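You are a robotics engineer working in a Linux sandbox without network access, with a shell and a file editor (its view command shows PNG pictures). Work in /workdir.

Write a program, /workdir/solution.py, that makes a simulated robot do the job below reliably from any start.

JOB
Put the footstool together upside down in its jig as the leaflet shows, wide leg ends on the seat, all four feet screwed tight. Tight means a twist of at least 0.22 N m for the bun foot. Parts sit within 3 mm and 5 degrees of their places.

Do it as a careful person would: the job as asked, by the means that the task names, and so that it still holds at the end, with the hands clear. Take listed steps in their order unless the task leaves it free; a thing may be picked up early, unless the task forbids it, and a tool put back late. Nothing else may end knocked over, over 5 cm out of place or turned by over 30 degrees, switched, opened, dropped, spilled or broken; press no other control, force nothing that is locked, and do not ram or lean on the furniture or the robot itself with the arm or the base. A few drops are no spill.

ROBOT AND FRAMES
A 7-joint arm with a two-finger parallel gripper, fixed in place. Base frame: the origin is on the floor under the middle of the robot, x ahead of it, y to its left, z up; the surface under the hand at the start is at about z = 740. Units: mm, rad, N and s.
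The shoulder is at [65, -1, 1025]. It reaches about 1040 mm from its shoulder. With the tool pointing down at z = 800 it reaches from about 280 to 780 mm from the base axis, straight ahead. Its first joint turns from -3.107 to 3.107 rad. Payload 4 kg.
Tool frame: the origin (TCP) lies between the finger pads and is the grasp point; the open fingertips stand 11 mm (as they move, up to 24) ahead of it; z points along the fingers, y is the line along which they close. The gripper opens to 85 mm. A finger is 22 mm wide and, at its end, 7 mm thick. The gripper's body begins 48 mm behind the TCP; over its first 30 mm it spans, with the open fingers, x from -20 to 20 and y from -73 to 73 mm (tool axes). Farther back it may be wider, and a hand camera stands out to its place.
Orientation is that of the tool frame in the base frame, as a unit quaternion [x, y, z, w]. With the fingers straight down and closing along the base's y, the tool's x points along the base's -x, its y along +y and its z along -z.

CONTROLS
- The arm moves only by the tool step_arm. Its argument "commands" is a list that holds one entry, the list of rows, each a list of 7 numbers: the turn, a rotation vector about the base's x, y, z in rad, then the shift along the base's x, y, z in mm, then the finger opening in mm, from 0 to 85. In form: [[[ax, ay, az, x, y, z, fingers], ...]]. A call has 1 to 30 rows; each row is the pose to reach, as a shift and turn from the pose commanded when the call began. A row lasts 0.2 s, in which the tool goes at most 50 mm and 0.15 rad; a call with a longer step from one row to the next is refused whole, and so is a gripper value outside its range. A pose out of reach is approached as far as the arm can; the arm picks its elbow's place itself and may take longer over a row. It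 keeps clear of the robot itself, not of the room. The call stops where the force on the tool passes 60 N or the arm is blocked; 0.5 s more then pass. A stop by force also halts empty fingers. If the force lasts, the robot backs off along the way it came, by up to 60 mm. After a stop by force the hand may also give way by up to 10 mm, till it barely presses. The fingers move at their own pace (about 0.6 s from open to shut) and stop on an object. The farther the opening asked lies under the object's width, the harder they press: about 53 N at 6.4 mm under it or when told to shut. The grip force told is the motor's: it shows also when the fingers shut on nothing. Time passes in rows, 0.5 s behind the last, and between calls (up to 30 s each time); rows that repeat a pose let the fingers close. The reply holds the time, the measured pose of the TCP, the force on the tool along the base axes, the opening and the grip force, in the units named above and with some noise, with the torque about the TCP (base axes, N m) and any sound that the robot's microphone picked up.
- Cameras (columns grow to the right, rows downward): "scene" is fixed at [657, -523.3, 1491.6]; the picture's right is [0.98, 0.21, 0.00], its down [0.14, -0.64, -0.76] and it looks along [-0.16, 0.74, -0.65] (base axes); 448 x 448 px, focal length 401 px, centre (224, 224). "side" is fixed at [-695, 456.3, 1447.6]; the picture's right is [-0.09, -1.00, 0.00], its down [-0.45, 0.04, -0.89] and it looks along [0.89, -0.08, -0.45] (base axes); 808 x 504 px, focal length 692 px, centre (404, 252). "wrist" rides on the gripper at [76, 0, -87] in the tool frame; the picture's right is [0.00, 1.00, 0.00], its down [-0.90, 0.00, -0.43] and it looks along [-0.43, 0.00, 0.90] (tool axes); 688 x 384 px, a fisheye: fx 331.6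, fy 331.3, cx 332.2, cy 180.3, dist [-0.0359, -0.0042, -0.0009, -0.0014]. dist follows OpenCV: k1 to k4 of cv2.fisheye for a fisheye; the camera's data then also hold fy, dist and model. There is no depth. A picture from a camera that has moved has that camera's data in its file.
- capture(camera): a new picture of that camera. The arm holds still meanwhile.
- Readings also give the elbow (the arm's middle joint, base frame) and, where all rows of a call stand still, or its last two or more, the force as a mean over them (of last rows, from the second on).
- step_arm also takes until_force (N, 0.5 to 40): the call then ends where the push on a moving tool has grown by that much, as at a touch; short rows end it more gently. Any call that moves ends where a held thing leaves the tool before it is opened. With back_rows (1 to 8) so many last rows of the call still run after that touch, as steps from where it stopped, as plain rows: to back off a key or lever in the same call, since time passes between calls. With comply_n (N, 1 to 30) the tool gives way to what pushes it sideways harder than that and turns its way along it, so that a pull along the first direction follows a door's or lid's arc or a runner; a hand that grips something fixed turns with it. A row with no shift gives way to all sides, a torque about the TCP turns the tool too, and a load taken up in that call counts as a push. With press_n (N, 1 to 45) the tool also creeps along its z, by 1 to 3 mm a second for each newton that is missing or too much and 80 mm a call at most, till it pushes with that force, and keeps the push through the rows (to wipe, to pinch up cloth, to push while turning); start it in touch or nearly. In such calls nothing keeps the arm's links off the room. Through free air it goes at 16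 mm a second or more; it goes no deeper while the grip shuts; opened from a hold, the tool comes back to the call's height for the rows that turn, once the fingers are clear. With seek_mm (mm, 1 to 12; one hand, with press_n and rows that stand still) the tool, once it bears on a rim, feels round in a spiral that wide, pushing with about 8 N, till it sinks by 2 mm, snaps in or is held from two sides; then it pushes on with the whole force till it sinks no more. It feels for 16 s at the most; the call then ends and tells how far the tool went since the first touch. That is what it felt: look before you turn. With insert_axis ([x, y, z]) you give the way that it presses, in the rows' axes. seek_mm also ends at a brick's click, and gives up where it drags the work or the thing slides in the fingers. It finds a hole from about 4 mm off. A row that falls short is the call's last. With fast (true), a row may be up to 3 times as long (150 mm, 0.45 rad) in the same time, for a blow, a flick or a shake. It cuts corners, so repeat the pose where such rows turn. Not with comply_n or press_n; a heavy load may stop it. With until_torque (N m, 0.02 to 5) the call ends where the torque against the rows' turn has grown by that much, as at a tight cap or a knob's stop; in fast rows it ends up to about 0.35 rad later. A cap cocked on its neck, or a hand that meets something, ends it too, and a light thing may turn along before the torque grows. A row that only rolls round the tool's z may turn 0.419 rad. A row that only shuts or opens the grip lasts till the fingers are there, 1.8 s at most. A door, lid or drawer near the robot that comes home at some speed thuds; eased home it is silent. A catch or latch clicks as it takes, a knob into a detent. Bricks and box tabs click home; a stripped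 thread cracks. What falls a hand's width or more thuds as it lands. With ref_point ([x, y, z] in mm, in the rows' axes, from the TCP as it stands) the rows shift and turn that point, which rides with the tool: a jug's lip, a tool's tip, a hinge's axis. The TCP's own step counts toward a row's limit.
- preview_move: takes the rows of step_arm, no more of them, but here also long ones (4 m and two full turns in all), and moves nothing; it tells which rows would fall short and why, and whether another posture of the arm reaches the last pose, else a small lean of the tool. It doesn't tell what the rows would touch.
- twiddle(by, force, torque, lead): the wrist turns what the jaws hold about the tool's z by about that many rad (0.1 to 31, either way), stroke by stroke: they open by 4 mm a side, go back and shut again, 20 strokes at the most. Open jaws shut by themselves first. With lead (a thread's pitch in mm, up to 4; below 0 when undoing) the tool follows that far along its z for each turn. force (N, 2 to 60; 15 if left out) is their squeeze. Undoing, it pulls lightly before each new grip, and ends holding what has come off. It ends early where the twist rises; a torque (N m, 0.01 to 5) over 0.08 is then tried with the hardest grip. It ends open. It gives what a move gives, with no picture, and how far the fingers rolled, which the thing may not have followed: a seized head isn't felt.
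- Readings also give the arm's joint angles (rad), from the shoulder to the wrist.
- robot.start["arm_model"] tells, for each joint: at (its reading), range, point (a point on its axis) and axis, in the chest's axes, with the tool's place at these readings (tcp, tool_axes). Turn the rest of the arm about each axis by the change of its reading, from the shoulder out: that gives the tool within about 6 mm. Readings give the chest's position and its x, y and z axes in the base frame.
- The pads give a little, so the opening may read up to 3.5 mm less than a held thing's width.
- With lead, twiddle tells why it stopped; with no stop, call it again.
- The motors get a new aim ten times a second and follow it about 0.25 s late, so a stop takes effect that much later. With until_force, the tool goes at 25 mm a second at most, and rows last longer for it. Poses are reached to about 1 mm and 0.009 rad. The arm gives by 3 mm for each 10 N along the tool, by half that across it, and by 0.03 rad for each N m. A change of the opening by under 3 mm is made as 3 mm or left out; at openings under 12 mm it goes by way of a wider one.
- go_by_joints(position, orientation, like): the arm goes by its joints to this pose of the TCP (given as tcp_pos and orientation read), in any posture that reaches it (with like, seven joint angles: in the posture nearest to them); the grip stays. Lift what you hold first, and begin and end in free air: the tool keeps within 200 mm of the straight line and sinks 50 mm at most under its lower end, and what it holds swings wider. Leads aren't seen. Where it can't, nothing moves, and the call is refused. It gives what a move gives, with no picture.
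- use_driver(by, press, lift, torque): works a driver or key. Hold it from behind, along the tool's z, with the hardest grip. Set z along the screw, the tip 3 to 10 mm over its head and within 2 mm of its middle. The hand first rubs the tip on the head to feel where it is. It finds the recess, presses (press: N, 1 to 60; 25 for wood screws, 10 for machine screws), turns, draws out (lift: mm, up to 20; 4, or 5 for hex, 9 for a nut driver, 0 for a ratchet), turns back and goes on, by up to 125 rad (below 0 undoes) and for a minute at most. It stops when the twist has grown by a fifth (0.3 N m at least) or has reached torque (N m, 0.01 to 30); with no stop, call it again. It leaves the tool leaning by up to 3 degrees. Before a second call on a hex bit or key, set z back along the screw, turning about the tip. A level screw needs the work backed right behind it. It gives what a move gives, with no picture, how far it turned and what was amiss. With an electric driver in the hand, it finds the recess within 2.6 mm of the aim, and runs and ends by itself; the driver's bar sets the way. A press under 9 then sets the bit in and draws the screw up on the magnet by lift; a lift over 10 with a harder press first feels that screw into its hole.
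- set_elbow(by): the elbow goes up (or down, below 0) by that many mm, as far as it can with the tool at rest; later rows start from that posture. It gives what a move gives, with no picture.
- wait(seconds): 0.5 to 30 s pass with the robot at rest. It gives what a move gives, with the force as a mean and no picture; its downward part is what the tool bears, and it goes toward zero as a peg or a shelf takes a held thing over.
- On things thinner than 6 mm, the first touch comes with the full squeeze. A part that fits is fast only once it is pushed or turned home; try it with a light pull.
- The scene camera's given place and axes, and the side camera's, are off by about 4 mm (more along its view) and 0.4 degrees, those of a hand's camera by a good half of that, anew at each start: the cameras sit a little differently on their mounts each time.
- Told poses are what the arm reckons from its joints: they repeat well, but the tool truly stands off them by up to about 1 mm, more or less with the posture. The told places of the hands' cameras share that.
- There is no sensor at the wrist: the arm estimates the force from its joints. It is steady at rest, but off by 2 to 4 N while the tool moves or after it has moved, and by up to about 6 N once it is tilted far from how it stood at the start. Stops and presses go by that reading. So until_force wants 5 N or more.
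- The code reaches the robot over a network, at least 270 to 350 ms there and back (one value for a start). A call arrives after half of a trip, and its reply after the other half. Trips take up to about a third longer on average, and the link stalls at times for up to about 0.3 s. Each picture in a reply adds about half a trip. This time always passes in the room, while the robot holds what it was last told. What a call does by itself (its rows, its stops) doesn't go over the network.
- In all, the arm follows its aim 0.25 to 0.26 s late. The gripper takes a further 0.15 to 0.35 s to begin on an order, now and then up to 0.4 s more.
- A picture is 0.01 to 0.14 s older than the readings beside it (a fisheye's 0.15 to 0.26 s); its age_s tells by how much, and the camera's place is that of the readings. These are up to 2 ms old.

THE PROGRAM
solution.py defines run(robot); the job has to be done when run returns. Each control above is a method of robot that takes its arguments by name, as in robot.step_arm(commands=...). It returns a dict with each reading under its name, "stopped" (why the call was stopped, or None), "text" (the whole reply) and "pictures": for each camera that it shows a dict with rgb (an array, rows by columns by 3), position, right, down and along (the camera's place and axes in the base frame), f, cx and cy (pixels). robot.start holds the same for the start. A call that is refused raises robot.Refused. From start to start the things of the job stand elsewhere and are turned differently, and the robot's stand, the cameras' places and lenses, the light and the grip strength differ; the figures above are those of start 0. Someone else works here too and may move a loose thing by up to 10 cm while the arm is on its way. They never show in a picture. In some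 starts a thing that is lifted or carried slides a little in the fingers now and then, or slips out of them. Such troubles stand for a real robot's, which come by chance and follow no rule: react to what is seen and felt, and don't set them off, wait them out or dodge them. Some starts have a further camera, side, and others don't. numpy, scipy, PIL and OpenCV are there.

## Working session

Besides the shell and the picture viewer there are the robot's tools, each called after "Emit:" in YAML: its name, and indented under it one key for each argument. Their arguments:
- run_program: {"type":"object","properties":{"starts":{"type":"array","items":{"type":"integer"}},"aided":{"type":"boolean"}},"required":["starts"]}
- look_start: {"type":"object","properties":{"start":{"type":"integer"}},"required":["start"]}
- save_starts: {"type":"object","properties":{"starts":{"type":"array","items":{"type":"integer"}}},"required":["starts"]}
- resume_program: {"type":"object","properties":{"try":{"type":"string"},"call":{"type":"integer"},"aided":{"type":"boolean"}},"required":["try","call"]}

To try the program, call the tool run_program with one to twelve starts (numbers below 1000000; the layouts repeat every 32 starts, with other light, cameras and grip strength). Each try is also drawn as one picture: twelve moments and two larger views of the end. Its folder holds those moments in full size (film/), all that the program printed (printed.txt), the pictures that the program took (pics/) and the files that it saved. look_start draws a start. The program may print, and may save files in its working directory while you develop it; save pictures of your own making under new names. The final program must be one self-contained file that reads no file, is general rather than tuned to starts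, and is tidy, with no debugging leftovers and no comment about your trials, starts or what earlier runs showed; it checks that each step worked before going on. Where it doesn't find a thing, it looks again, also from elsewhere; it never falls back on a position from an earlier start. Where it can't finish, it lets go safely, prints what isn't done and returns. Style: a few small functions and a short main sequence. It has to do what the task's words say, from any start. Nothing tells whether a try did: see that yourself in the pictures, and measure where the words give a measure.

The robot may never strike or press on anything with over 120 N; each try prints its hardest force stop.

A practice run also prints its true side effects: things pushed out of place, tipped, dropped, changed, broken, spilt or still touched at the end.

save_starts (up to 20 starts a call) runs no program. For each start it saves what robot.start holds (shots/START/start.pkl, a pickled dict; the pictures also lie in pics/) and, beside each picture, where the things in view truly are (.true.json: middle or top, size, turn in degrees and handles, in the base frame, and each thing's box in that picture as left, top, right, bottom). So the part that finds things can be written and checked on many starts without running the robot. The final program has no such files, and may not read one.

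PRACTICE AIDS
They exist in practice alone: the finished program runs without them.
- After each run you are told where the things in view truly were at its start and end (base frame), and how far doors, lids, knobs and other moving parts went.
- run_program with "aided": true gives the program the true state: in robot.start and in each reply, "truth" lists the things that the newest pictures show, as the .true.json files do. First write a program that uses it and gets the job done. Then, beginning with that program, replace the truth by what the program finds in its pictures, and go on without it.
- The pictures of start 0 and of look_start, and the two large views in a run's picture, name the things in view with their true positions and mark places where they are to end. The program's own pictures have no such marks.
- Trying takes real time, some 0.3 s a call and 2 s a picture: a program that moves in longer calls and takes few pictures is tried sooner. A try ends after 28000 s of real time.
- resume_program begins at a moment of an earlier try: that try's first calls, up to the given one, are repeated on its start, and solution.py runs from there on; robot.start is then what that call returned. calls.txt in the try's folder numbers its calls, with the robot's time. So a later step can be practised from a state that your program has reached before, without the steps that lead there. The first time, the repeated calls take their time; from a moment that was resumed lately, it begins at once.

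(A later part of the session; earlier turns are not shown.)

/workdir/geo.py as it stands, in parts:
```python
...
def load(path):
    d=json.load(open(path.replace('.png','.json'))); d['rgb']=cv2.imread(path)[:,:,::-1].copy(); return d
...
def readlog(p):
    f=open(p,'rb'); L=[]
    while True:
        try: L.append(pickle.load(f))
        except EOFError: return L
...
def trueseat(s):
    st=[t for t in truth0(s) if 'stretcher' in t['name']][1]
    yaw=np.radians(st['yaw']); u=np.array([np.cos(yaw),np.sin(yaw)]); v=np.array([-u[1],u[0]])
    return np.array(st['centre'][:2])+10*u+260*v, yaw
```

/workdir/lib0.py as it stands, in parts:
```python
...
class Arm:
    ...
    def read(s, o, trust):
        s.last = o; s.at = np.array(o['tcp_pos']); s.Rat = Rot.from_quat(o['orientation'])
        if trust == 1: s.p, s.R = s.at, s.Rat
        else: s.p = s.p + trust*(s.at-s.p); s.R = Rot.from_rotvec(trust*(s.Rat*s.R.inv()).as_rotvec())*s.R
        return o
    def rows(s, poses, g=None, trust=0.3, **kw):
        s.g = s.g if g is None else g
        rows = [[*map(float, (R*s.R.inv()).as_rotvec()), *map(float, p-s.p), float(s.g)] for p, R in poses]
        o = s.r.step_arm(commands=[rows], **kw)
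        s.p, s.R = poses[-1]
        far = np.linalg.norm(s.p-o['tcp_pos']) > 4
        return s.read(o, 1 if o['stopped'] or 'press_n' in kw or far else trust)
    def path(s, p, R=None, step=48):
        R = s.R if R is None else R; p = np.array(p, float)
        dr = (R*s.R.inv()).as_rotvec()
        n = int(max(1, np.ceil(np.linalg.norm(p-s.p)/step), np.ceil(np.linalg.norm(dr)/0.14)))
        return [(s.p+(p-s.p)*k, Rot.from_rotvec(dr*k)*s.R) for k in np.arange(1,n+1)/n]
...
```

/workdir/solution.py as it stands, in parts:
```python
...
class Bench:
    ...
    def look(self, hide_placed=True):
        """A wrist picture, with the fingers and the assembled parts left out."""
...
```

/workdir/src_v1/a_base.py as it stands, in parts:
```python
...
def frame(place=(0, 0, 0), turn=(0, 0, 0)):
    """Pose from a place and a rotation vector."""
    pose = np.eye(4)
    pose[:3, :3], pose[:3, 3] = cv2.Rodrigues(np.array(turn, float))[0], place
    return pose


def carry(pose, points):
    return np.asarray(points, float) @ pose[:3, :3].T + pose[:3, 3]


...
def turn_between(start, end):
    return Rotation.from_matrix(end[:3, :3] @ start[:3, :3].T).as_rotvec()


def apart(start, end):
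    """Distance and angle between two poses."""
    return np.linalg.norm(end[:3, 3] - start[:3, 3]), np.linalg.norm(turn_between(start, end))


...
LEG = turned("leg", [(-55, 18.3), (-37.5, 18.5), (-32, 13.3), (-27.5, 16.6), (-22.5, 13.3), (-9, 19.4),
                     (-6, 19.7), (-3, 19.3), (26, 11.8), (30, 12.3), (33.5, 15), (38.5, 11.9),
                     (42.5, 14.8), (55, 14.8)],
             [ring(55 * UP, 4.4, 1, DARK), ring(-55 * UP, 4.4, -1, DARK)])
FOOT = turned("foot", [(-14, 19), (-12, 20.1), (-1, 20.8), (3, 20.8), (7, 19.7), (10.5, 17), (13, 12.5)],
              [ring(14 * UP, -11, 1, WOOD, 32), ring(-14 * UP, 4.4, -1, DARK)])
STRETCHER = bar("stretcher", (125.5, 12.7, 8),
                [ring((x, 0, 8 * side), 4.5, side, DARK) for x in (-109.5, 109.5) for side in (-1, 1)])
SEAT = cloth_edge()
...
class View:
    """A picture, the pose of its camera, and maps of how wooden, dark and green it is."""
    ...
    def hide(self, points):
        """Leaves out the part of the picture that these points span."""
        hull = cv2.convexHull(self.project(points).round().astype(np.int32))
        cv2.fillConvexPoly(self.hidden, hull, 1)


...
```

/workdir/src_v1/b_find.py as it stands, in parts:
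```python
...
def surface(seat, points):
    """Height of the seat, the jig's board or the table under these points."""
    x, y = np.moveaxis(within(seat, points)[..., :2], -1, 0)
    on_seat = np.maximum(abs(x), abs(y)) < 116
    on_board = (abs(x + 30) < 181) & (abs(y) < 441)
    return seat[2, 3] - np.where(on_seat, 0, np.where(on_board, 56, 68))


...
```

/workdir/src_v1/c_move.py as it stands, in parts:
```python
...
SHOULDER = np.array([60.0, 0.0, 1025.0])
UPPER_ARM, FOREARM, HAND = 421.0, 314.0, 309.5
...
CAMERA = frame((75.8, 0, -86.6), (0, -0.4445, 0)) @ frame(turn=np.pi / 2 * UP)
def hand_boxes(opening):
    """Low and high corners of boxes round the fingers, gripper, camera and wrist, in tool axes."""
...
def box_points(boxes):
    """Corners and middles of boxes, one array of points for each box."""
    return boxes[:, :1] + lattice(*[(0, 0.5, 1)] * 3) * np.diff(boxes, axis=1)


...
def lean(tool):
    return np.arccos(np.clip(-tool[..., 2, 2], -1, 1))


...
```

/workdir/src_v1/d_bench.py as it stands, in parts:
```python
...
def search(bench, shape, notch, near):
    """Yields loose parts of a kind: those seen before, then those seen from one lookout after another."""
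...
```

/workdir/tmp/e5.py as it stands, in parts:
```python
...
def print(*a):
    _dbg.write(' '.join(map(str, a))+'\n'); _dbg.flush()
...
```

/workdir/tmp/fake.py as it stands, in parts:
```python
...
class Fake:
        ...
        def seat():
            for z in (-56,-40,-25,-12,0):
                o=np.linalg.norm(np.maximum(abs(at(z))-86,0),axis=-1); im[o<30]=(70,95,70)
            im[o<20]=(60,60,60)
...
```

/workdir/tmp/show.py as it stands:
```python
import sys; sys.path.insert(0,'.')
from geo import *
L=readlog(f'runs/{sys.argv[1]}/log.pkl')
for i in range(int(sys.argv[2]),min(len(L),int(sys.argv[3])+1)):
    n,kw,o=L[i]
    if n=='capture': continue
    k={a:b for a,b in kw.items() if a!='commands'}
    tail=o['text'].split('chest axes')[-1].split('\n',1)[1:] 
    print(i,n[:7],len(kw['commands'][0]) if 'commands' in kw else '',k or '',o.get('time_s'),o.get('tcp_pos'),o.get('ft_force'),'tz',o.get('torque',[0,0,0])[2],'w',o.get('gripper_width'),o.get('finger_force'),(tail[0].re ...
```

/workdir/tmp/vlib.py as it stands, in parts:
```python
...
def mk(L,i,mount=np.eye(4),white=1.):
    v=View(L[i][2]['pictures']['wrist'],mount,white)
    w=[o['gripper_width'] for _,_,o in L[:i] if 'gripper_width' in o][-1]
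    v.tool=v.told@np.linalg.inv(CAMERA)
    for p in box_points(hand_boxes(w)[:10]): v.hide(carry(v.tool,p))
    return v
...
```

```bash
cd /workdir && cat > tmp/short.py <<'E'
exec(open('tmp/vlib.py').read())
import re
def pose_of(o): return frame(o['tcp_pos'],Rotation.from_quat(o['orientation']).as_rotvec())
for r in sys.argv[1:]:
    L=readlog(f'runs/{r}/log.pkl'); print(r)
    for line in open(f'runs/{r}/dbg.txt'):
        if 'fell short' not in line: continue
        i=int(line[1:].split()[0]); n,k,o=L[i]; prev=[x[2] for x in L[:i] if 'tcp_pos' in x[2]][-1]
        P0=pose_of(prev); row=np.array(k['commands'][0][-1]); G=frame(turn=row[:3])@P0; G[:3,3]=P0[:3,3]+row[3:6]; P=pose_of(o)
        wl=lambda T: np.linalg.norm(T[:3,3]-HAND*T[:3,2]-SHOULDER)
        print(' ',line.split(']')[0],line.split()[2],'rows',len(k['commands'][0]),'miss',(P-G)[:3,3].round(1),round(apart(P,G)[1],3),'len goal/got',wl(G).round(),wl(P).round(),'lean',lean(G).round(2),'z',G[2,3].round(),'j',np.round(o['joint angles'],2),o['ft_force'],[x for x in o if x not in prev])
E
python3 tmp/short.py 011_start{0,2,23}; sed -n '/^\[188 /,/^\[270 /p' runs/011_start0/dbg.txt | cut -c1-200 | head -120
```

```text
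011_start0
  [146 t255 onto_rods rows 1 miss [0.7 0.  5.7] 0.011 len goal/got 677.0 678.0 lean 0.14 z 981.0 j [ 0.3   0.89 -0.6   0.78  0.43  1.41 -0.21] [0.2, 0.3, 1.4] []
  [165 t284 seen_at rows 3 miss [ -1.2   0.9 -17.4] 0.015 len goal/got 702.0 697.0 lean 0.17 z 1033.0 j [ 0.3   0.92 -0.67  0.64  0.44  1.55 -0.18] [0.2, 0.2, -0.6] []
  [397 t833 pick rows 8 miss [-0.7  0.2 -4.7] 0.005 len goal/got 721.0 719.0 lean 0.48 z 873.0 j [ 0.38  1.25  0.72  0.44 -0.76  1.08  0.51] [0.2, 0.4, 1.5] []
  [406 t855 pick rows 6 miss [-1.5 -0.4 -6.9] 0.006 len goal/got 717.0 716.0 lean 0.49 z 873.0 j [ 0.2   1.22 -0.22  0.46  0.22  0.98  0.28] [-2.3, 0.3, -3.8] []
  [415 t876 pick rows 6 miss [-0.5  0.1 -4.2] 0.005 len goal/got 721.0 722.0 lean 0.47 z 873.0 j [ 0.21  1.25 -0.21  0.38  0.21  1.06  0.3 ] [1.1, 0.0, -2.6] []
  [420 t886 pick rows 10 miss [ 1.6 -0.6  8.1] 0.008 len goal/got 722.0 723.0 lean 0.47 z 873.0 j [ 0.21  1.24 -0.22  0.37  0.22  1.06  0.3 ] [-1.1, -0.9, 1.0] ["joints allow a turn about the tool's z of"]
  [425 t896 pick rows 10 miss [-1.  -0.3 -6.8] 0.009 len goal/got 722.0 723.0 lean 0.47 z 873.0 j [ 0.21  1.26 -0.23  0.37  0.23  1.07  0.3 ] [-0.8, 0.5, -3.2] ["joints allow a turn about the tool's z of"]
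  [430 t906 pick rows 10 miss [-0.9  0.6 -4.1] 0.008 len goal/got 722.0 722.0 lean 0.47 z 873.0 j [ 0.22  1.25 -0.22  0.38  0.24  1.06  0.29] [-1.7, -0.1, -2.9] ["joints allow a turn about the tool's z of"]
  [435 t917 pick rows 10 miss [-1.   0.2 -4.6] 0.006 len goal/got 722.0 722.0 lean 0.47 z 873.0 j [ 0.21  1.25 -0.23  0.37  0.24  1.07  0.3 ] [-0.3, 0.1, -3.6] ["joints allow a turn about the tool's z of"]
011_start2
  [87 t173 pick rows 6 miss [1.2 0.9 5.6] 0.007 len goal/got 728.0 729.0 lean 0.0 z 878.0 j [ 0.32  1.27 -0.63  0.23  0.61  1.68  0.33] [-0.6, 0.1, 1.5] []
  [146 t267 seen_at rows 3 miss [ -2.6   0.3 -22.2] 0.028 len goal/got 724.0 721.0 lean 0.19 z 1033.0 j [ 0.49  1.   -0.3   0.39  0.25  1.61 -0.08] [-0.1, 1.1, -0.3] []
  [168 t368 pick rows 11 miss [ 1.3 -0.8  4.2] 0.009 len goal/got 714.0 713.0 lean 0.45 z 881.0 j [ 0.14  1.17  0.02  0.49 -0.03  1.03  0.01] [-0.1, 0.6, 0.6] []
011_start23
  [149 t247 seen_at rows 3 miss [ -2.4   0.  -17.8] 0.024 len goal/got 707.0 704.0 lean 0.21 z 1034.0 j [ 0.26  0.91 -0.39  0.58  0.25  1.5   0.04] [0.1, 0.5, 0.8] []
  [204 t461 pick rows 10 miss [-0.1  0.4 -4.6] 0.01 len goal/got 726.0 727.0 lean 0.3 z 880.0 j [ 0.01  1.24 -0.12  0.29  0.2   1.33 -0.32] [0.8, -0.9, -5.1] []
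  [267 t644 pick rows 15 miss [ 2.6  1.8 11.3] 0.012 len goal/got 712.0 714.0 lean 0.75 z 880.0 j [ 0.2   1.25  0.56  0.5  -0.7   0.71  0.23] [0.9, -1.5, 2.9] []
  [276 t662 pick rows 6 miss [-0.7 -0.3 -8.3] 0.01 len goal/got 712.0 713.0 lean 0.75 z 883.0 j [ 0.12  1.25  0.18  0.51 -0.23  0.65  0.09] [0.3, 0.0, 2.6] []
  [285 t683 pick rows 6 miss [-0.4  0.2 -3.1] 0.008 len goal/got 713.0 713.0 lean 0.75 z 880.0 j [ 0.12  1.25  0.18  0.5  -0.25  0.66  0.1 ] [0.1, -0.2, 0.9] []
[188 t410]       fit foot [636.4 339.5 951.5] moved [-1.2 -0.8  1.1] [ 0.   -0.01 -0.  ] q0.79 
[188 t410] seen_at foot -> True (0.1s)
[188 t410] screw [ 78. -78. 145.] -> True (0.5s)
[188 t410] plan_grasp foot[797. -65. 756.] up1.00 q0.92 -> lean 0.15 roll 0.00 pitch 0.15 z 12 open 66 (0.0s)
[190 t414] find_parts [526.44 341.78 810.4 ] -> foot[797. -64. 756.] up1.00 q0.95 (1.1s)
[190 t414] plan_grasp foot[797. -64. 756.] up1.00 q0.95 -> lean 0.15 roll 0.00 pitch 0.15 z 12 open 66 (0.0s)
[192 t418]       fit foot [796.5 -64.  756.3] moved [-0.4  0.1 -0.1] [-0.01  0.02  0.  ] q0.98 
[194 t421]       fit foot [796.7 -63.5 757.6] moved [-0.2  0.5  1.2] [ 0.01  0.01 -0.  ] q0.89 
[196 t424]       fit foot [797.  -64.5 758.2] moved [0.1 0.  2. ] [ 0.01  0.01 -0.  ] q0.84 [0.3 0.  0. ]
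[196 t424] close_in foot[797. -64. 756.] up1.00 q0.95 -> True (0.2s)
[196 t424] pick foot[797. -65. 756.] up1.00 q0.92 -> True (1.5s)
[198 t429]       fit foot [524.7 230.4 975.5] moved [-1.   0.  -2.2] [-0.01  0.01 -0.  ] q0.86 [0.2 0.  0. ]
[198 t429]       fit seat [527.1 340.2 810.4] moved [-0.6 -1.6  0. ] [ 0.  0. -0.] q0.85 
[200 t432]    stop: stopped in row 4: the force on the tool changed by as much as was aske [524.8, 229.4, 976.4] [0.0, 1.0, 0.4]
[201 t434]    stop: stopped in row 3: the force on the tool changed by as much as was aske [524.9, 229.4, 976.3] [0.8, 0.3, 0.7]
[202 t434]       fit foot [526.5 229.7 964.4] moved [0.1 0.  0.2] [-0.01  0.03  0.  ] q0.92 [0.1 0.  0. ]
[204 t435]       fit foot [525.9 229.2 975.5] moved [-0.4  0.  -0.5] [0.01 0.01 0.  ] q0.89 [0.2 0.  0. ]
[204 t435]       fit seat [527.2 340.  810.3] moved [-0.1 -0.2 -0.1] [0. 0. 0.] q0.81 
[206 t438]    stop: stopped in row 3: the force on the tool changed by as much as was aske [525.0, 229.1, 976.3] [-1.3, -0.7, 2.2]
[207 t440]    stop: stopped in row 3: the force on the tool changed by as much as was aske [524.9, 228.7, 976.3] [-0.1, -1.1, 1.7]
[208 t440]       fit foot [526.4 228.9 963.8] moved [0.1 0.  0.1] [ 0.    0.01 -0.  ] q0.89 [0.2 0.  0. ]
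[210 t441]       fit foot [526.5 228.9 976. ] moved [0.  0.  0.1] [-0.  0.  0.] q0.92 [0.1 0.  0. ]
[210 t441]       fit seat [526.9 339.9 810.3] moved [-0.3  0.2 -0. ] [ 0.  0. -0.] q0.81 
[212 t445]    stop: stopped in row 4: the force on the tool changed by as much as was aske [526.0, 229.2, 976.4] [-0.2, -0.4, 1.0]
[213 t446]    stop: stopped in row 3: the force on the tool changed by as much as was aske [526.0, 228.7, 976.4] [-1.0, -1.0, 0.6]
[214 t446]       fit foot [527.6 229.  964. ] moved [-0.1  0.  -0.2] [0.01 0.01 0.  ] q0.96 [0.2 0.  0. ]
[216 t448]       fit foot [528.3 229.5 976.1] moved [0.3 0.  0.3] [-0.   -0.01  0.  ] q0.90 [0.1 0.  0. ]
[216 t448]       fit seat [526.8 339.9 810.1] moved [-0.1  0.1 -0.2] [ 0.  0. -0.] q0.80 
[218 t451]    stop: stopped in row 4: the force on the tool changed by as much as was aske [523.5, 230.5, 976.4] [-0.6, -1.5, 1.9]
[219 t452]    stop: stopped in row 3: the force on the tool changed by as much as was aske [523.3, 230.5, 976.4] [0.0, -0.5, 1.3]
[220 t452]       fit foot [525.1 231.  964.2] moved [-0.  0.  0.] [ 0.    0.01 -0.  ] q0.96 [0.1 0.  0. ]
[222 t454]       fit foot [525.3 230.8 975.6] moved [-0.1  0.  -0.3] [-0.01 -0.    0.  ] q0.93 [0.1 0.  0. ]
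[222 t454]       fit seat [527.2 340.  810.2] moved [ 0.4 -0.2  0.1] [ 0.  0. -0.] q0.81 
[224 t457]    stop: stopped in row 4: the force on the tool changed by as much as was aske [523.9, 227.0, 976.2] [0.2, 0.5, 0.7]
[225 t458]    stop: stopped in row 3: the force on the tool changed by as much as was aske [523.8, 227.1, 976.1] [-0.3, 0.2, 1.0]
[226 t458]       fit foot [525.1 227.  963.4] moved [-0.4  0.  -0.4] [0.   0.02 0.  ] q0.98 [0.1 0.  0. ]
[228 t460]       fit foot [526.3 227.6 976.4] moved [0.5 0.  0.5] [-0.01 -0.02 -0.  ] q0.94 [0.1 0.  0. ]
[228 t460]       fit seat [527.2 340.  810.1] moved [-0.  -0.  -0.1] [0. 0. 0.] q0.82 
[230 t463]    stop: stopped in row 4: the force on the tool changed by as much as was aske [525.9, 230.3, 976.3] [-0.3, 0.2, 1.3]
[231 t465]    stop: stopped in row 3: the force on the tool changed by as much as was aske [525.9, 230.3, 976.3] [0.5, 0.1, 1.1]
[232 t465]       fit foot [527.3 230.6 964.2] moved [-0.2  0.  -0. ] [0.01 0.03 0.  ] q0.97 [0.1 0.  0. ]
[234 t466]       fit foot [527.5 230.6 976.2] moved [0.1 0.  0.1] [-0.   -0.01  0.  ] q0.95 [0. 0. 0.]
[234 t466]       fit seat [527.1 340.1 810.2] moved [0.  0.1 0.1] [ 0.  0. -0.] q0.82 
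[236 t469]    stop: stopped in row 4: the force on the tool changed by as much as was aske [522.4, 229.0, 975.9] [-1.2, 0.1, 1.2]
[237 t471]    stop: stopped in row 3: the force on the tool changed by as much as was aske [522.5, 229.0, 976.0] [0.2, -0.2, 1.1]
[238 t471]       fit foot [524.2 229.6 964. ] moved [-0.   0.  -0.1] [ 0.  0. -0.] q0.95 [0.1 0.  0. ]
[240 t472]       fit foot [524.7 229.3 975.5] moved [ 0.  0. -0.] [-0. -0.  0.] q0.93 [0.1 0.  0. ]
[240 t472]       fit seat [527.  340.1 810.2] moved [-0.1  0.1  0. ] [0. 0. 0.] q0.79 
[242 t475]    stop: stopped in row 4: the force on the tool changed by as much as was aske [526.5, 227.0, 976.2] [-0.4, -0.4, 1.6]
[243 t477]    stop: stopped in row 3: the force on the tool changed by as much as was aske [526.2, 227.1, 976.2] [-0.4, 0.0, 1.1]
[244 t477]       fit foot [527.7 227.6 963.7] moved [-0.2  0.  -0.2] [ 0.    0.01 -0.  ] q0.94 [0.1 0.  0. ]
[246 t478]       fit foot [527.8 228.4 976.2] moved [0.2 0.  0.3] [-0.   -0.01  0.  ] q0.91 [0.1 0.  0. ]
[246 t478]       fit seat [527.  339.9 810.1] moved [-0.1 -0.2 -0.1] [0. 0. 0.] q0.80 
[248 t482]    stop: stopped in row 3: the force on the tool changed by as much as was aske [527.2, 228.5, 976.1] [-1.0, 0.2, 2.4]
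[249 t483]    stop: stopped in row 3: the force on the tool changed by as much as was aske [527.3, 228.4, 976.1] [-0.7, -0.2, 1.5]
[250 t483]       fit foot [528.9 229.4 964.1] moved [0.2 0.  0.1] [0. 0. 0.] q0.91 [0.1 0.  0. ]
[252 t485]       fit foot [529.4 229.4 975.9] moved [-0.2  0.  -0. ] [-0.    0.02  0.  ] q0.95 [0.1 0.  0. ]
[252 t485]       fit seat [526.8 340.2 810.2] moved [0.  0.3 0.1] [ 0.  0. -0.] q0.78 
[254 t488]    stop: stopped in row 3: the force on the tool changed by as much as was aske [525.6, 231.3, 976.3] [0.2, 0.0, 1.9]
[255 t489]    stop: stopped in row 3: the force on the tool changed by as much as was aske [525.8, 231.3, 976.3] [-0.8, 1.2, 1.4]
[256 t489]       fit foot [527.7 231.9 964. ] moved [0.2 0.  0. ] [ 0.01 -0.01  0.  ] q0.87 [0.1 0.  0. ]
[258 t491]       fit foot [527.9 232.2 976.2] moved [0.1 0.  0.2] [-0. -0.  0.] q0.97 [0.1 0.  0. ]
[258 t491]       fit seat [527.1 340.2 810.1] moved [ 0.3 -0.3 -0.1] [0. 0. 0.] q0.78 
[260 t494]    stop: stopped in row 4: the force on the tool changed by as much as was aske [522.5, 231.4, 975.9] [-0.3, 0.7, 2.1]
[261 t495]    stop: stopped in row 3: the force on the tool changed by as much as was aske [522.7, 231.4, 975.9] [1.1, 0.4, 0.5]
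[262 t495]       fit foot [524.7 231.9 964.2] moved [-0.  0.  0.] [-0.    0.01 -0.  ] q0.99 [0.1 0.  0. ]
[264 t497]       fit foot [524.3 231.4 975.2] moved [-0.2  0.  -0.3] [-0.  0. -0.] q0.95 [0.1 0.  0. ]
[264 t497]       fit seat [527.1 340.  810.2] moved [-0.2 -0.1  0.1] [ 0.  0. -0.] q0.80 
[267 t500]       fit foot [523.6 229.3 955.5] moved [0.3 0.  0.4] [ 0.   -0.01 -0.  ] q0.93 [0. 0. 0.]
[267 t500] onto_rods [-78. -78. 145.] -> True (1.9s)
[268 t502] slide_home [-78. -78. 145.] -> True (0.0s)
[270 t504]       fit foot [524.4 229.8 954.5] moved [-0.8  1.  -0.8] [0.01 0.02 0.  ] q0.80 
```

```bash
cd /workdir && python3 tmp/show.py 011_start0 143 169 150 | cut -c1-300; python3 tmp/show.py 011_start2 141 147 150 | cut -c1-300
cat > tmp/ins.py <<'E'
import re,sys,numpy as np
for r in sys.argv[1:]:
    T=open(f'runs/{r}/dbg.txt').read().split('\n'); out=[]; seat=None; n=0; first=None; last=None
    num=lambda s: np.array(re.findall(r'-?\d+\.?\d*',s),float)
    for l in T:
        if 'fit seat' in l and not out and n==0 and l.startswith('[13 '): print(r,l[14:])
        if ' pick ' in l: n=0; first=None
        m=re.search(r'fit (\w+) +(\[.*?\])',l)
        if m and m[1]=='seat': n+=1; seat=num(m[2])
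        elif m:
            last=num(m[2])
            if n==1 and first is None: first=last
        if 'onto_rods' in l: out.append(f"{n}{'' if 'True' in l else 'X'}"+(f"{(last-first)[:2].round(1)}" if n>1 and first is not None else '')+f' z{seat[2]:.0f}')
    print('   ',' | '.join(out))
E
python3 tmp/ins.py 011_start{0,1,2,6,9,23}
```

```text
143 step_ar 4 {'until_force': 7} 251.6 [633.5, 338.7, 964.9] [-0.2, 0.7, 1.3] tz -0.01 w 41.9 52.4 stopped in row 4: the force on the tool changed by as much as was asked; the commanded pose now lies on the row's line, as far along as the tool got
144 step_ar 2 {'until_force': 7} 253.4 [633.9, 338.3, 964.8] [0.8, 1.9, 0.1] tz -0.05 w 41.9 53.1 stopped in row 2: the force on the tool changed by as much as was asked; the commanded pose now lies on the row's line, as far along as the tool got
146 step_ar 1  254.9 [634.6, 338.3, 986.8] [0.2, 0.3, 1.4] tz -0.03 w 41.9 52.8 
147 step_ar 6  257.0 [516.0, 268.9, 1103.9] [1.0, 0.2, -0.1] tz 0.0 w 41.9 53.3 
148 step_ar 1  258.0 [516.2, 269.2, 1103.6] [0.6, 0.4, 0.5] tz -0.01 w 41.9 53.2 
149 go_by_j  {'position': [516.7208905390565, 268.8978024179653, 1110.0], 'orientation': [0.9648154044476525, 0.262928194267014, 1.6099708575734607e-17, 5.907790484124384e-17], 'like': [-0.5321118645506377, 0.3, 0, 1.3, 0, 1.5, 0]} 259.3 [517.2, 268.7, 1110.0] [0.2, 1.2, -0.8] tz 0.03 w 41.9 52.7 
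150 step_ar 6  261.4 [632.6, 337.7, 983.0] [-0.1, 0.2, 0.0] tz 0.03 w 41.9 53.0 
152 step_ar 1  262.9 [634.4, 339.1, 974.3] [0.7, 0.4, 0.3] tz 0.15 w 41.9 52.5 
153 step_ar 4 {'until_force': 7} 264.9 [635.0, 338.7, 965.6] [0.6, 0.7, 1.1] tz -0.04 w 41.9 52.7 stopped in row 4: the force on the tool changed by as much as was asked; the commanded pose now lies on the row's line, as far along as the tool got
154 step_ar 2 {'until_force': 7} 266.4 [635.1, 338.7, 964.7] [-0.9, 2.0, 0.1] tz 0.03 w 42.2 52.6 stopped in row 2: the force on the tool changed by as much as was asked; the commanded pose now lies on the row's line, as far along as the tool got
156 step_ar 2 {'until_force': 7} 268.5 [635.3, 338.4, 964.6] [-0.8, 1.3, -0.3] tz 0.02 w 42.2 52.4 stopped in row 2: the force on the tool changed by as much as was asked; the commanded pose now lies on the row's line, as far along as the tool got
157 step_ar 1 {'until_force': 7} 269.9 [635.4, 338.3, 964.6] [-1.2, 2.4, 0.7] tz 0.16 w 42.2 52.9 stopped in row 1: the force on the tool changed by as much as was asked; the commanded pose now lies on the row's line, as far along as the tool got
158 step_ar 8  272.3 [635.4, 338.3, 964.4] [-0.7, -0.6, 3.6] tz -0.1 w 42.9 52.8 
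159 step_ar 1 {'until_force': 7} 273.4 [635.4, 338.3, 964.3] [-2.0, 0.2, 6.4] tz 0.01 w 42.9 53.0 
160 step_ar 8  275.8 [635.4, 338.3, 964.2] [-1.8, -2.2, 10.7] tz 0.16 w 42.9 52.5 
161 step_ar 1 {'until_force': 7} 276.8 [635.6, 338.3, 964.4] [-3.5, -1.4, 13.4] tz 0.11 w 42.9 52.4 
162 step_ar 8  279.3 [635.6, 338.4, 964.3] [-5.2, -3.0, 16.9] tz 0.19 w 42.9 53.0 
163 step_ar 1 {'until_force': 7} 280.4 [635.6, 338.4, 964.3] [-4.6, -3.6, 18.8] tz 0.15 w 42.9 53.1 
164 step_ar 1  282.6 [635.6, 338.3, 964.2] [-0.7, -0.5, 0.3] tz -0.06 w 61.7 0.1 
165 step_ar 3  284.2 [634.4, 339.2, 1015.9] [0.2, 0.2, -0.6] tz 0.08 w 61.7 0.0 
166 step_ar 1  285.8 [634.4, 339.1, 1017.2] [-0.4, 0.1, -1.4] tz 0.11 w 81.5 0.1 
167 step_ar 4  287.7 [517.0, 269.3, 1111.0] [-0.3, 0.0, 0.7] tz -0.05 w 81.5 0.1 
168 step_ar 1  288.7 [516.8, 269.3, 1110.3] [-0.4, -0.5, 0.3] tz -0.02 w 81.5 0.0 
169 go_by_j  {'position': [516.40175040028, 269.4391252798311, 1110.0], 'orientation': [0.9646593642612235, 0.2635001156415914, 1.6134728659771617e-17, 5.90683501355014e-17], 'like': [-0.533297516453638, 0.3, 0, 1.3, 0, 1.5, 0]} 289.9 [516.7, 269.3, 1110.4] [-0.3, -0.5, 0.3] tz -0.02 w 81.5 0.0 
141 step_ar 8  258.3 [666.0, 370.8, 965.0] [-0.3, -0.3, 15.5] tz -0.11 w 41.6 31.6 
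142 step_ar 1 {'until_force': 7} 259.4 [666.0, 370.8, 965.0] [-1.0, -0.7, 18.9] tz -0.09 w 41.6 31.9 
143 step_ar 8  261.9 [666.2, 370.9, 964.1] [-1.7, -1.2, 20.3] tz -0.08 w 41.6 31.5 
144 step_ar 1 {'until_force': 7} 262.9 [666.2, 371.0, 963.6] [-2.6, -1.8, 23.2] tz -0.14 w 41.6 31.6 
145 step_ar 1  265.2 [666.2, 371.0, 963.6] [-0.3, 0.8, 1.1] tz -0.15 w 61.2 0.1 
146 step_ar 3  266.8 [663.6, 371.3, 1011.0] [-0.1, 1.1, -0.3] tz -0.05 w 61.2 0.1 
147 step_ar 1  268.2 [663.8, 371.6, 1012.4] [-0.5, 1.6, 0.4] tz -0.05 w 81.2 0.1 
    1 z811 | 1 z811 | 1 z811 | 1 z811 | 1 z810 | 2[-0.1  0.2] z810 | 2X[ 0.  -0.5] z810 | 3[0.3 0.2] z810 | 12[-2.9 -0.4] z810 | 13[-1.3 -1.1] z811 | 5[-1.  -0.7] z811
    1 z810 | 1 z809 | 1 z810 | 1 z810 | 2[ 0.3 -0.3] z809 | 1 z809 | 5[-0.2  0.4] z809 | 4[-1.3  1.5] z809 | 7[-0.8  0.5] z809 | 1 z809
    1 z809 | 1 z808 | 1 z809 | 1 z808 | 1 z808 | 1 z808 | 1 z808 | 1 z808 | 3[ 0.2 -0.5] z808 | 1 z808
    1 z812 | 1 z812 | 1 z813 | 2[1.3 0.3] z813 | 1 z812 | 1 z813 | 1 z812 | 1 z812 | 5[-0.7 -0.7] z813 | 2[ 0.4 -1. ] z812
    1 z809 | 1 z809 | 1 z809 | 1 z809 | 1 z809 | 1 z809 | 2[-0.4  0.5] z809 | 1 z809 | 1 z809 | 1 z809
    1 z810 | 1 z810 | 2[ 1.  -0.1] z811 | 1 z811 | 1 z810 | 1 z810 | 1 z810 | 1 z810 | 5[ 0.5 -1.2] z810 | 5[ 1.4 -0.2] z810
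```

```bash
cd /workdir && sed -n '/^\[125 /,/^\[171 /p' runs/011_start0/dbg.txt | cut -c1-170 | grep -v "stop:"; sed -n '/^\[124 /,/^\[146 /p' runs/011_start2/dbg.txt | cut -c1-170 | grep -v "stop:"; python3 - <<'E'
import pickle
print({(tuple(pickle.load(open(f'/workdir/shots/{s}/start.pkl','rb'))['chest position'])) for s in range(0,32,2)})
E
grep -h "^\[13 .*fit seat" runs/011_*/dbg.txt
```

```text
[125 t223]       fit stretcher [525.5 341.2 929. ] moved [ 0.7 -0.3  0.7] [ 0. -0. -0.] q0.70 
[125 t223] seen_at stretcher -> True (0.1s)
[125 t223] install stretcher -> True (1.9s)
[125 t223] plan_grasp foot[705. -55. 769.] up1.00 q0.96 -> lean 0.15 roll 0.52 pitch 0.15 z 12 open 66 (0.0s)
[127 t227] find_parts [525.23 340.56 810.35] -> foot[703. -58. 768.] up1.00 q0.94; foot[797. -65. 756.] up1.00 q0.92 (1.3s)
[127 t227] plan_grasp foot[703. -58. 768.] up1.00 q0.94 -> lean 0.15 roll 0.26 pitch 0.15 z 12 open 66 (0.0s)
[129 t231]       fit foot [703.2 -57.9 767.8] moved [-0.3  0.3 -0.5] [-0.01  0.03  0.  ] q0.92 
[131 t234]       fit foot [704.2 -57.6 769.3] moved [0.7 0.6 1. ] [-0.01  0.01  0.  ] q0.89 
[133 t236]       fit foot [704.6 -58.3 770. ] moved [0.6 0.  2. ] [-0.01  0.01  0.  ] q0.87 [0.5 0.  0. ]
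[133 t236] close_in foot[703. -58. 768.] up1.00 q0.94 -> True (0.2s)
[133 t236] pick foot[705. -55. 769.] up1.00 q0.96 -> True (1.6s)
[135 t241]       fit foot [635.5 338.8 980. ] moved [-0.7  0.   2. ] [-0.01 -0.03 -0.  ] q0.94 [0.5 0.  0. ]
[135 t241]       fit seat [525.7 340.4 810.1] moved [ 0.2 -0.5 -0.3] [ 0.  0. -0.] q0.99 
[139 t246]       fit foot [637.5 339.8 967.1] moved [0.7 0.  1. ] [-0.02  0.01 -0.  ] q0.78 [0.3 0.  0. ]
[141 t248]       fit foot [637.5 340.1 976.1] moved [0.3 0.  0.5] [-0.01  0.   -0.  ] q1.00 [0.1 0.  0. ]
[141 t248]       fit seat [525.5 340.6 809.9] moved [-0.   0.3 -0.2] [ 0.  0. -0.] q0.99 
[145 t253]       fit foot [637.5 339.3 959.3] moved [0.8 0.  1.2] [-0.04  0.02  0.  ] q0.89 [0. 0. 0.]
[146 t255] onto_rods UPSET the arm fell short
[149 t259] recover  -> None (0.0s)
[151 t261]       fit foot [635.1 339.6 977.5] moved [-0.5  0.  -0.5] [-0.   -0.03  0.  ] q0.92 [0. 0. 0.]
[151 t261]       fit seat [526.4 341.8 810.4] moved [1.5 0.2 0.5] [ 0.  0. -0.] q0.99 
[155 t266]       fit foot [637.8 340.  958.8] moved [ 0.1  0.  -0.2] [-0.02  0.05 -0.  ] q0.85 [0.2 0.  0. ]
[155 t266] onto_rods [ 78. -78. 145.] -> True (0.1s)
[164 t283] slide_home [ 78. -78. 145.] -> False (0.1s)
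[165 t284] seen_at UPSET the arm fell short
[169 t290] recover  -> None (0.0s)
[171 t291]       fit foot [636.5 339.7 956.6] moved [-0.9 -0.6  1.2] [ 0.   -0.01 -0.  ] q0.74 
{(-0.0, -0.1, 1024.8), (0.1, 0.1, 1024.7), (-0.1, 0.0, 1024.7), (0.0, -0.0, 1024.8), (0.1, -0.1, 1024.9), (-0.1, 0.2, 1024.7), (0.1, 0.1, 1024.9), (0.1, -0.1, 1024.8), (-0.0, -0.2, 1024.8), (-0.1, -0.0, 1024.9), (0.2, 0.0, 1024.6), (0.2, 0.2, 1024.7), (-0.1, -0.1, 1024.9), (-0.2, -0.1, 1024.6), (0.1, 0.1, 1024.8)}
[13 t27]       fit seat [525.  339.9 810.6] moved [-2.5 -3.3  0.1] [ 0.    0.   -0.01] q0.94 [2.  2.1 4.4]
[13 t29]       fit seat [ 460.9 -130.5  809.3] moved [-1.1  0.6  0. ] [ 0.  0. -0.] q0.95 [-0.7 -0.5  0.2]
[13 t28]       fit seat [558.1 374.5 808.6] moved [-0.3  1.8  0. ] [ 0.  0. -0.] q0.91 [-1.6  0.5  0.1]
[13 t27]       fit seat [593.4 269.7 810. ] moved [-0.2 -1.5  0. ] [ 0.    0.   -0.01] q0.91 [ 0.1 -1.3  0.5]
[13 t26]       fit seat [487.  233.2 812.4] moved [0.1 1.5 0. ] [0. 0. 0.] q0.95 [-0.9  1.   1.2]
[13 t27]       fit seat [459.9 -30.3 808.8] moved [-0.3 -2.3  0. ] [0. 0. 0.] q0.94 [ 2.  -0.   0.1]
```

```bash
cd /workdir && cat > tmp/replay.py <<'E'
"""Replays a try's log through the solution it ran; stores the inputs of every non-loose fit and every look."""
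import sys,os,pickle,numpy as np
sys.path.insert(0,'.')
from geo import readlog
class Refused(Exception): pass
class Rep:
    Refused=Refused
    def __init__(s,L): s.L=L; s.start=L[0][2]; s.n=0
    def __getattr__(s,name):
        def call(**kw):
            s.n+=1
            if s.n>=len(s.L): raise EOFError
            n,k,o=s.L[s.n]
            if n=='refused': raise Refused(o['text'])
            assert n==name,(s.n,n,name); return o
        return call
for r in sys.argv[1:]:
    src=open(f'runs/{r}/solution.py').read().split('# ---- debug tail')[0]; G={}; exec(src,G)
    R=Rep(readlog(f'runs/{r}/log.pkl')); EV=[]; B=[]
    init=G['Bench'].__init__
    def ini(self,robot): B.append(self); init(self,robot)
    G['Bench'].__init__=ini
    def state():
        b=B[0]; h=b.arm.held
        return dict(n=R.n,seat=b.seat,mount=b.mount,white=b.white,width=b.arm.width,tcp=b.arm.pose,placed=[(s.name,g) for s,g in b.placed],held=h and (h.shape.name,h.grip,h.width),loose=[(p.shape.name,*p[1:]) for p in b.loose],leaflet=b.leaflet)
    fit=G['fit']
    def f(shape,guess,views,slack,*a):
        res=fit(shape,guess,views,slack,*a)
        if slack is not G['LOOSE']: EV.append(dict(state(),by=sys._getframe(1).f_code.co_name,shape=shape.name,guess=guess,slack=slack,res=res))
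        return res
    G['fit']=f
    fp=G['find_parts']
    def g(view,seat,centre,radius,known):
        res=fp(view,seat,centre,radius,known); EV.append(dict(state(),by='find_parts',centre=centre,radius=radius,known=[(p.shape.name,*p[1:]) for p in known],res=[(p.shape.name,*p[1:]) for p in res])); return res
    G['find_parts']=g
    try: G['run'](R)
    except EOFError: pass
    pickle.dump(EV,open(f'runs/{r}/ev.pkl','wb')); print(r,len(EV),R.n,len(R.L))
E
export OMP_NUM_THREADS=1 OPENBLAS_NUM_THREADS=1; ls -ld runs/011_start0; (python3 tmp/replay.py 011_start{0,1,2} &) ; python3 tmp/replay.py 011_start{6,9,23}; sleep 15
```

```text
drwxr-xr-x 4 agent agent 4096 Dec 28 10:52 runs/011_start0
The footstool is assembled and its feet are tight.
011_start0 187 512 513
The footstool is assembled and its feet are tight.
011_start1 129 341 342
The footstool is assembled and its feet are tight.
011_start2 94 286 287
The footstool is assembled and its feet are tight.
011_start6 128 348 349
The footstool is assembled and its feet are tight.
011_start9 100 276 277
The footstool is assembled and its feet are tight.
011_start23 126 367 368
```

```bash
cd /workdir && cat >> tmp/vlib.py <<'E'
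SH={'leg':LEG,'foot':FOOT,'stretcher':STRETCHER,'seat':SEAT}
def load_run(r): return readlog(f'runs/{r}/log.pkl'), pickle.load(open(f'runs/{r}/ev.pkl','rb'))
def view_of(L,e,mount=None,seat=None,hide=True):
    v=View(L[e['n']][2]['pictures']['wrist'],e['mount'] if mount is None else mount,e['white']); v.tool=v.told@np.linalg.inv(CAMERA)
    for p in box_points(hand_boxes(e['width'])[:10]): v.hide(carry(v.tool,p))
    for n,g in e['placed'] if hide else []: v.hide(carry((e['seat'] if seat is None else seat)@g,SH[n].bulk))
    return v
def recal(L,E,z=808,sz=.02):
    g=E[0]['res'][0].copy(); g[2,3]=z
    V=[mk(L,i) for i in range(E[0]['n'],E[1]['n']+1) if L[i][0]=='capture']
    return fit(SEAT,g,V,(10,10,sz,0,0,.1,3,3,4,.005,.005,.005))+(V,)
def rv(P): return Rotation.from_matrix(P[:3,:3]).as_rotvec()
E
cat > tmp/g1.py <<'E'
exec(open('tmp/vlib.py').read())
for r in sys.argv[1:]:
    L,E=load_run(r); seat,q,m,V=recal(L,E); c,yaw=trueseat(int(r.split('start')[1]))
    print(r,'seat err',(seat[:3,3]-[*c,808]).round(1),'q',round(q,2),'mount',m[:3,3].round(1),(rv(m)*1e3).round(1))
    for v in V:
        v.eye=v.told@m; s,q,_=fit(SEAT,seat,[v],(3,3,3,0,0,.02)); print('     view',(s-seat)[:3,3].round(1),round(q,2),end='')
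    print()
    ref=None; rows=[]
    for e in E:
        if e['by']=='close_in': pre=e; ref=None
        if e['by']!='check_grip' or e['n']==locals().get('lastn'): continue
        lastn=e['n']; sh=SH[e['shape']]; v=view_of(L,e,m,seat)
        if ref is None:
            if rows: print('  ',rows[0],*rows[1:9]); 
            # where the part stood, with the height known
            P=pre['guess'].copy(); P[2,3]=surface(seat,P[:3,3])-carry(P,sh.skin[:,:3])[:,2].min()+P[2,3]
            P=fit(sh,P,[view_of(L,pre,m,seat)],(3,3,.02,0,0,.03*(sh is STRETCHER)))[0] if P[2,2]>.99 else P
            g=np.linalg.inv(v.tool)@P; g[1,3]=0; ref=g; rows=[f"{sh.name[:4]} up{P[2,2]:.2f}"]
        p,q,_=fit(sh,v.tool@ref,[v],(3,.2,4,.03,.15,.01*(sh is STRETCHER),.7,0,0)); d=np.linalg.inv(v.tool)@p
        rows.append(f"[{d[0,3]-ref[0,3]:.1f} {d[2,3]-ref[2,3]:.1f} {turn_between(ref,d)[1]*100:.0f}]")
    print('  ',*rows[:9])
E
python3 tmp/g1.py 011_start{0,1,2,6,9,23}
```

```text
011_start0 seat err [ 1.8 -0.   0. ] q 0.94 mount [2.  1.  6.8] [0.8 0.2 6.8]
     view [-0.2  0.   0.2] 0.91     view [-0.2 -0.1  0.3] 0.97     view [0.2 0.2 0. ] 0.95     view [ 0.6 -0.2  0.3] 0.94     view [-0.1  0.  -0.2] 0.95     view [-0.2 -0.1  0.6] 0.94
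   leg up1.00 [-0.0 0.1 0] [-3.3 2.8 3] [-3.5 2.8 3]
   leg up1.00 [-0.1 0.2 0] [-0.2 0.1 0] [-0.2 0.1 0]
   leg up1.00 [-0.2 0.5 0] [-0.3 0.9 1] [-0.2 0.7 1]
   leg up1.00 [-0.2 0.3 0] [-0.0 -0.0 0] [0.0 -0.0 0]
   stre up0.99 [-0.2 0.5 -2] [-0.2 2.0 -2] [-0.2 2.2 -2]
   stre up1.00 [-0.3 -0.2 -0] [-0.5 4.4 7] [-0.4 4.6 7] [-0.5 4.3 7]
   foot up1.00 [0.8 -1.4 -2] [0.1 -3.0 3] [0.3 -3.5 2] [0.3 -3.6 2] [0.8 -4.3 0] [-1.1 -2.6 4] [-1.2 -2.3 1]
   foot up1.00 [0.9 -1.5 -1] [-0.4 0.5 -2] [-0.4 0.2 -6] [-0.6 0.5 -5] [-0.7 0.5 -7] [-0.6 0.3 -7] [-0.4 0.2 -7] [-0.3 0.2 -6]
   foot up0.83 [-1.0 3.7 2] [-0.5 3.0 5] [0.3 2.2 7] [-0.2 2.4 4] [-0.0 2.5 6] [-0.2 2.4 5] [-0.5 2.7 3] [-0.3 2.4 4]
   foot up0.79 [1.0 2.7 1]
   foot up1.00 [-1.1 1.1 -2] [-0.2 0.3 -3] [0.6 -0.2 -1] [0.4 -0.2 -2] [0.6 -0.3 -0] [0.6 -0.2 -1] [-1.3 -3.0 -4] [-1.3 -3.0 -4]
011_start1 seat err [ 0.9 -0.5  0. ] q 0.95 mount [-0.7 -1.1  1.3] [-3.9  1.1  0.9]
     view [ 0.1 -0.1  0.4] 0.93     view [-0.1 -0.   0.4] 0.96     view [ 0.  -0.1 -0.1] 0.96     view [-0.1  0.1 -0.1] 0.95     view [ 0.2  0.  -0.3] 0.95     view [-0.2  0.   0.4] 0.94
   leg up1.00 [-0.4 0.0 -0] [-0.5 0.4 0] [-0.6 0.3 -0]
   leg up1.00 [-0.1 0.4 -0] [-1.1 2.3 -2] [-1.1 2.2 -2]
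   leg up1.00 [-0.6 0.5 -0] [-0.8 -1.5 -2] [-0.8 -1.6 -3]
   leg up1.00 [-1.0 0.4 -0] [-1.2 0.7 -0] [-1.1 0.7 0]
   stre up1.00 [-0.1 0.1 -1] [-0.1 6.6 10] [-0.1 6.3 9] [-0.1 5.3 9]
   stre up1.00 [0.1 1.9 1] [0.0 0.8 0] [-0.1 0.9 0]
   foot up1.00 [-0.5 -0.1 -2] [0.6 6.7 -5] [0.2 7.2 -5] [-0.0 7.4 -6] [0.7 6.6 -5] [0.6 6.4 -7] [0.1 7.3 -5] [-0.2 7.3 -8]
   foot up1.00 [-0.0 -0.3 -3] [-1.1 1.5 -2] [-1.8 2.0 -4] [-1.4 1.7 -3] [-1.5 1.8 -3] [-0.6 1.1 -1] [-1.0 1.4 -2] [-1.1 1.5 -2]
   foot up1.00 [0.1 -0.1 -4] [-0.7 0.4 -6] [1.2 -1.5 -6] [-0.6 0.3 -6] [1.2 -1.4 -6] [-0.9 0.5 -7] [1.1 -1.1 -6] [2.2 -2.4 -5]
   foot up1.00 [-0.0 0.0 -2] [-0.2 0.8 -1] [-0.2 0.7 -5]
011_start2 seat err [-0.1 -0.5  0. ] q 0.91 mount [-1.6  0.3  0.6] [-1.3 -0.6 -0.4]
     view [-0.3 -0.1  0.5] 0.9     view [-0.3 -0.2 -0. ] 0.97     view [0.7 0.3 1.2] 0.96     view [ 0.2  0.1 -0.1] 0.95     view [ 0.1  0.1 -0. ] 0.95     view [-0.5 -0.5  0.7] 0.97
   leg up1.00 [-0.3 0.7 0] [-0.1 0.6 0] [-0.0 0.4 0]
   leg up1.00 [-0.2 0.1 -0] [-0.3 0.2 -0] [0.8 0.3 2]
   leg up1.00 [-0.1 0.6 0] [-0.2 0.9 0] [-0.1 0.7 0]
   leg up1.00 [-0.8 0.4 -0] [-0.4 0.6 0] [0.1 0.5 1]
   stre up1.00 [0.1 1.2 1] [-0.1 1.5 1] [-0.2 1.1 1]
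   stre up1.00 [-0.1 -0.5 -1] [-0.7 0.1 -0] [-0.8 0.7 0]
   foot up1.00 [0.4 -1.0 -3] [1.6 -1.9 -1] [2.5 -2.3 -2]
   foot up1.00 [-0.0 0.1 -0] [0.1 -0.2 -3] [0.3 -0.2 -6]
   foot up1.00 [0.1 -0.9 -2] [-1.0 0.4 -7] [0.4 -0.9 -6] [1.7 -2.1 -4] [1.6 -1.9 -4] [1.7 -1.5 -9]
   foot up1.00 [-0.7 1.1 -1] [0.6 -0.1 -2] [0.0 0.3 -8]
011_start6 seat err [-1.3 -0.7  0. ] q 0.95 mount [-0.9 -0.9  5.2] [ 2.1 -0.9 -0.2]
     view [ 0.  -0.1  0.2] 0.94     view [-0.2 -0.1  0.3] 0.96     view [0.1 0.2 0.1] 0.97     view [ 0.2  0.1 -0.1] 0.95     view [-0.   0.1 -0.1] 0.95     view [-0.3 -0.4  0.2] 0.94
   leg up1.00 [-0.1 -0.0 -0] [-0.1 -0.1 -0] [-0.1 0.1 0]
   leg up1.00 [-0.1 0.1 -0] [-0.5 0.8 0] [-0.2 0.5 0]
   leg up1.00 [-0.1 -0.4 -0] [-0.3 0.2 0] [-0.5 0.4 1]
   leg up-0.08 [0.7 1.5 8]
   leg up-0.08 [0.2 0.9 1]
   leg up-0.09 [0.6 2.5 -1]
   leg up1.00 [-0.9 0.5 0] [-1.1 0.8 0] [-1.2 0.5 -0] [-1.2 0.7 0] [-0.9 0.5 0]
   stre up1.00 [0.2 1.0 1] [0.2 2.4 3] [-0.1 1.4 2]
   stre up1.00 [0.0 0.1 1] [-0.2 0.1 0] [-0.2 0.2 0]
   foot up1.00 [0.1 0.1 -1] [1.6 -1.1 2] [0.2 0.4 2]
   foot up1.00 [-0.1 -0.0 -2] [0.3 -0.0 0] [0.7 -0.4 -0]
   foot up1.00 [-0.4 0.1 -1] [0.1 -0.9 -4] [0.0 -0.9 -5] [0.7 -1.2 -2] [0.0 -0.9 -5] [0.4 -1.1 -3] [-0.1 -0.7 -5] [-0.2 -0.6 -5]
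   foot up1.00 [-0.8 0.5 -3] [-0.3 -0.0 -4] [-0.2 -0.1 -4] [-0.1 -0.2 -4] [-0.1 -0.1 -7]
011_start9 seat err [-0.1 -0.3  0. ] q 0.94 mount [ 2.  -0.3  0.8] [-1.1  0.7 -0.3]
     view [-0.2  0.1  0.2] 0.94     view [-0.   0.3 -0.2] 0.96     view [ 0.  -0.3 -0.2] 0.96     view [ 0.2 -0.   0.1] 0.93     view [ 0.2 -0.1  0. ] 0.94     view [-0.2  0.3 -0. ] 0.92
   leg up1.00 [-0.5 0.5 -0] [-0.4 0.2 -0] [-0.2 0.2 -0]
   leg up1.00 [-0.6 0.5 -0] [-0.9 1.0 0] [-0.6 0.7 0]
   leg up1.00 [-0.4 0.3 -0] [-0.9 1.2 0] [-0.8 1.3 1]
   leg up1.00 [-0.2 0.2 -0] [-0.4 0.4 -0] [-0.3 0.4 -0]
   stre up1.00 [0.4 0.3 1] [0.1 1.3 2] [0.2 1.4 2]
   stre up1.00 [0.0 -0.1 -0] [-0.2 -0.1 -1] [-0.2 0.4 -0]
   foot up1.00 [-0.5 0.1 -1] [-0.3 0.1 -0] [-0.5 0.3 -1] [1.4 -1.5 2] [-0.3 -0.1 -2]
   foot up1.00 [-0.5 0.9 -1] [-0.6 0.8 -3] [-0.1 0.5 -8]
   foot up1.00 [0.1 -0.2 -1] [-0.9 0.3 -6] [0.0 -0.6 -11]
   foot up1.00 [-0.0 -0.5 -2] [-0.1 -0.2 -4] [-0.4 -0.1 -10]
011_start23 seat err [-0.8  0.8  0. ] q 0.91 mount [ 0.1 -2.2  2.4] [-4.4  1.   6.9]
     view [-0.4 -0.5  0.5] 0.94     view [-0.1 -0.   0.3] 0.97     view [1.  0.3 0.6] 0.96     view [-0.1 -0.1 -0.2] 0.95     view [ 0.1  0.2 -0. ] 0.93     view [-0.4 -0.2  0.2] 0.97
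   leg up1.00 [-0.3 0.3 0] [-0.1 0.2 0] [-0.2 0.3 0]
   leg up1.00 [-0.5 0.7 1] [-0.4 0.3 -0] [-0.4 0.5 0]
   leg up1.00 [-0.0 -0.1 -0] [-0.3 0.4 0] [-1.3 0.2 -2] [-1.3 0.2 -2] [-1.3 0.2 -2]
   leg up1.00 [-0.6 0.5 -0] [-0.6 0.3 -0] [-0.4 0.4 1]
   stre up1.00 [-0.2 0.3 0] [-0.3 1.6 2] [-0.3 2.5 2]
   stre up1.00 [0.0 -2.0 -3] [-0.8 -0.1 -0] [-0.9 0.4 0]
   foot up1.00 [0.5 -1.3 -2] [0.9 -1.2 -1] [1.7 -2.0 -7]
   foot up1.00 [-0.7 0.6 -2] [0.1 0.1 -1] [-0.5 0.5 -9]
   foot up1.00 [0.6 -1.0 -1] [1.5 -1.7 -3] [1.7 -1.9 -3] [1.3 -1.5 -4] [1.5 -1.7 -4] [0.9 -1.2 -4] [1.8 -2.1 -4] [1.5 -1.7 -4]
   foot up1.00 [0.2 0.8 2]
   foot up1.00 [-1.1 1.2 -3] [-0.5 0.7 -2] [-0.2 0.4 -1] [-0.3 0.4 -2] [-0.3 0.5 -2] [-0.4 0.6 -2] [-0.3 0.4 -2] [-0.4 0.5 -2]
```

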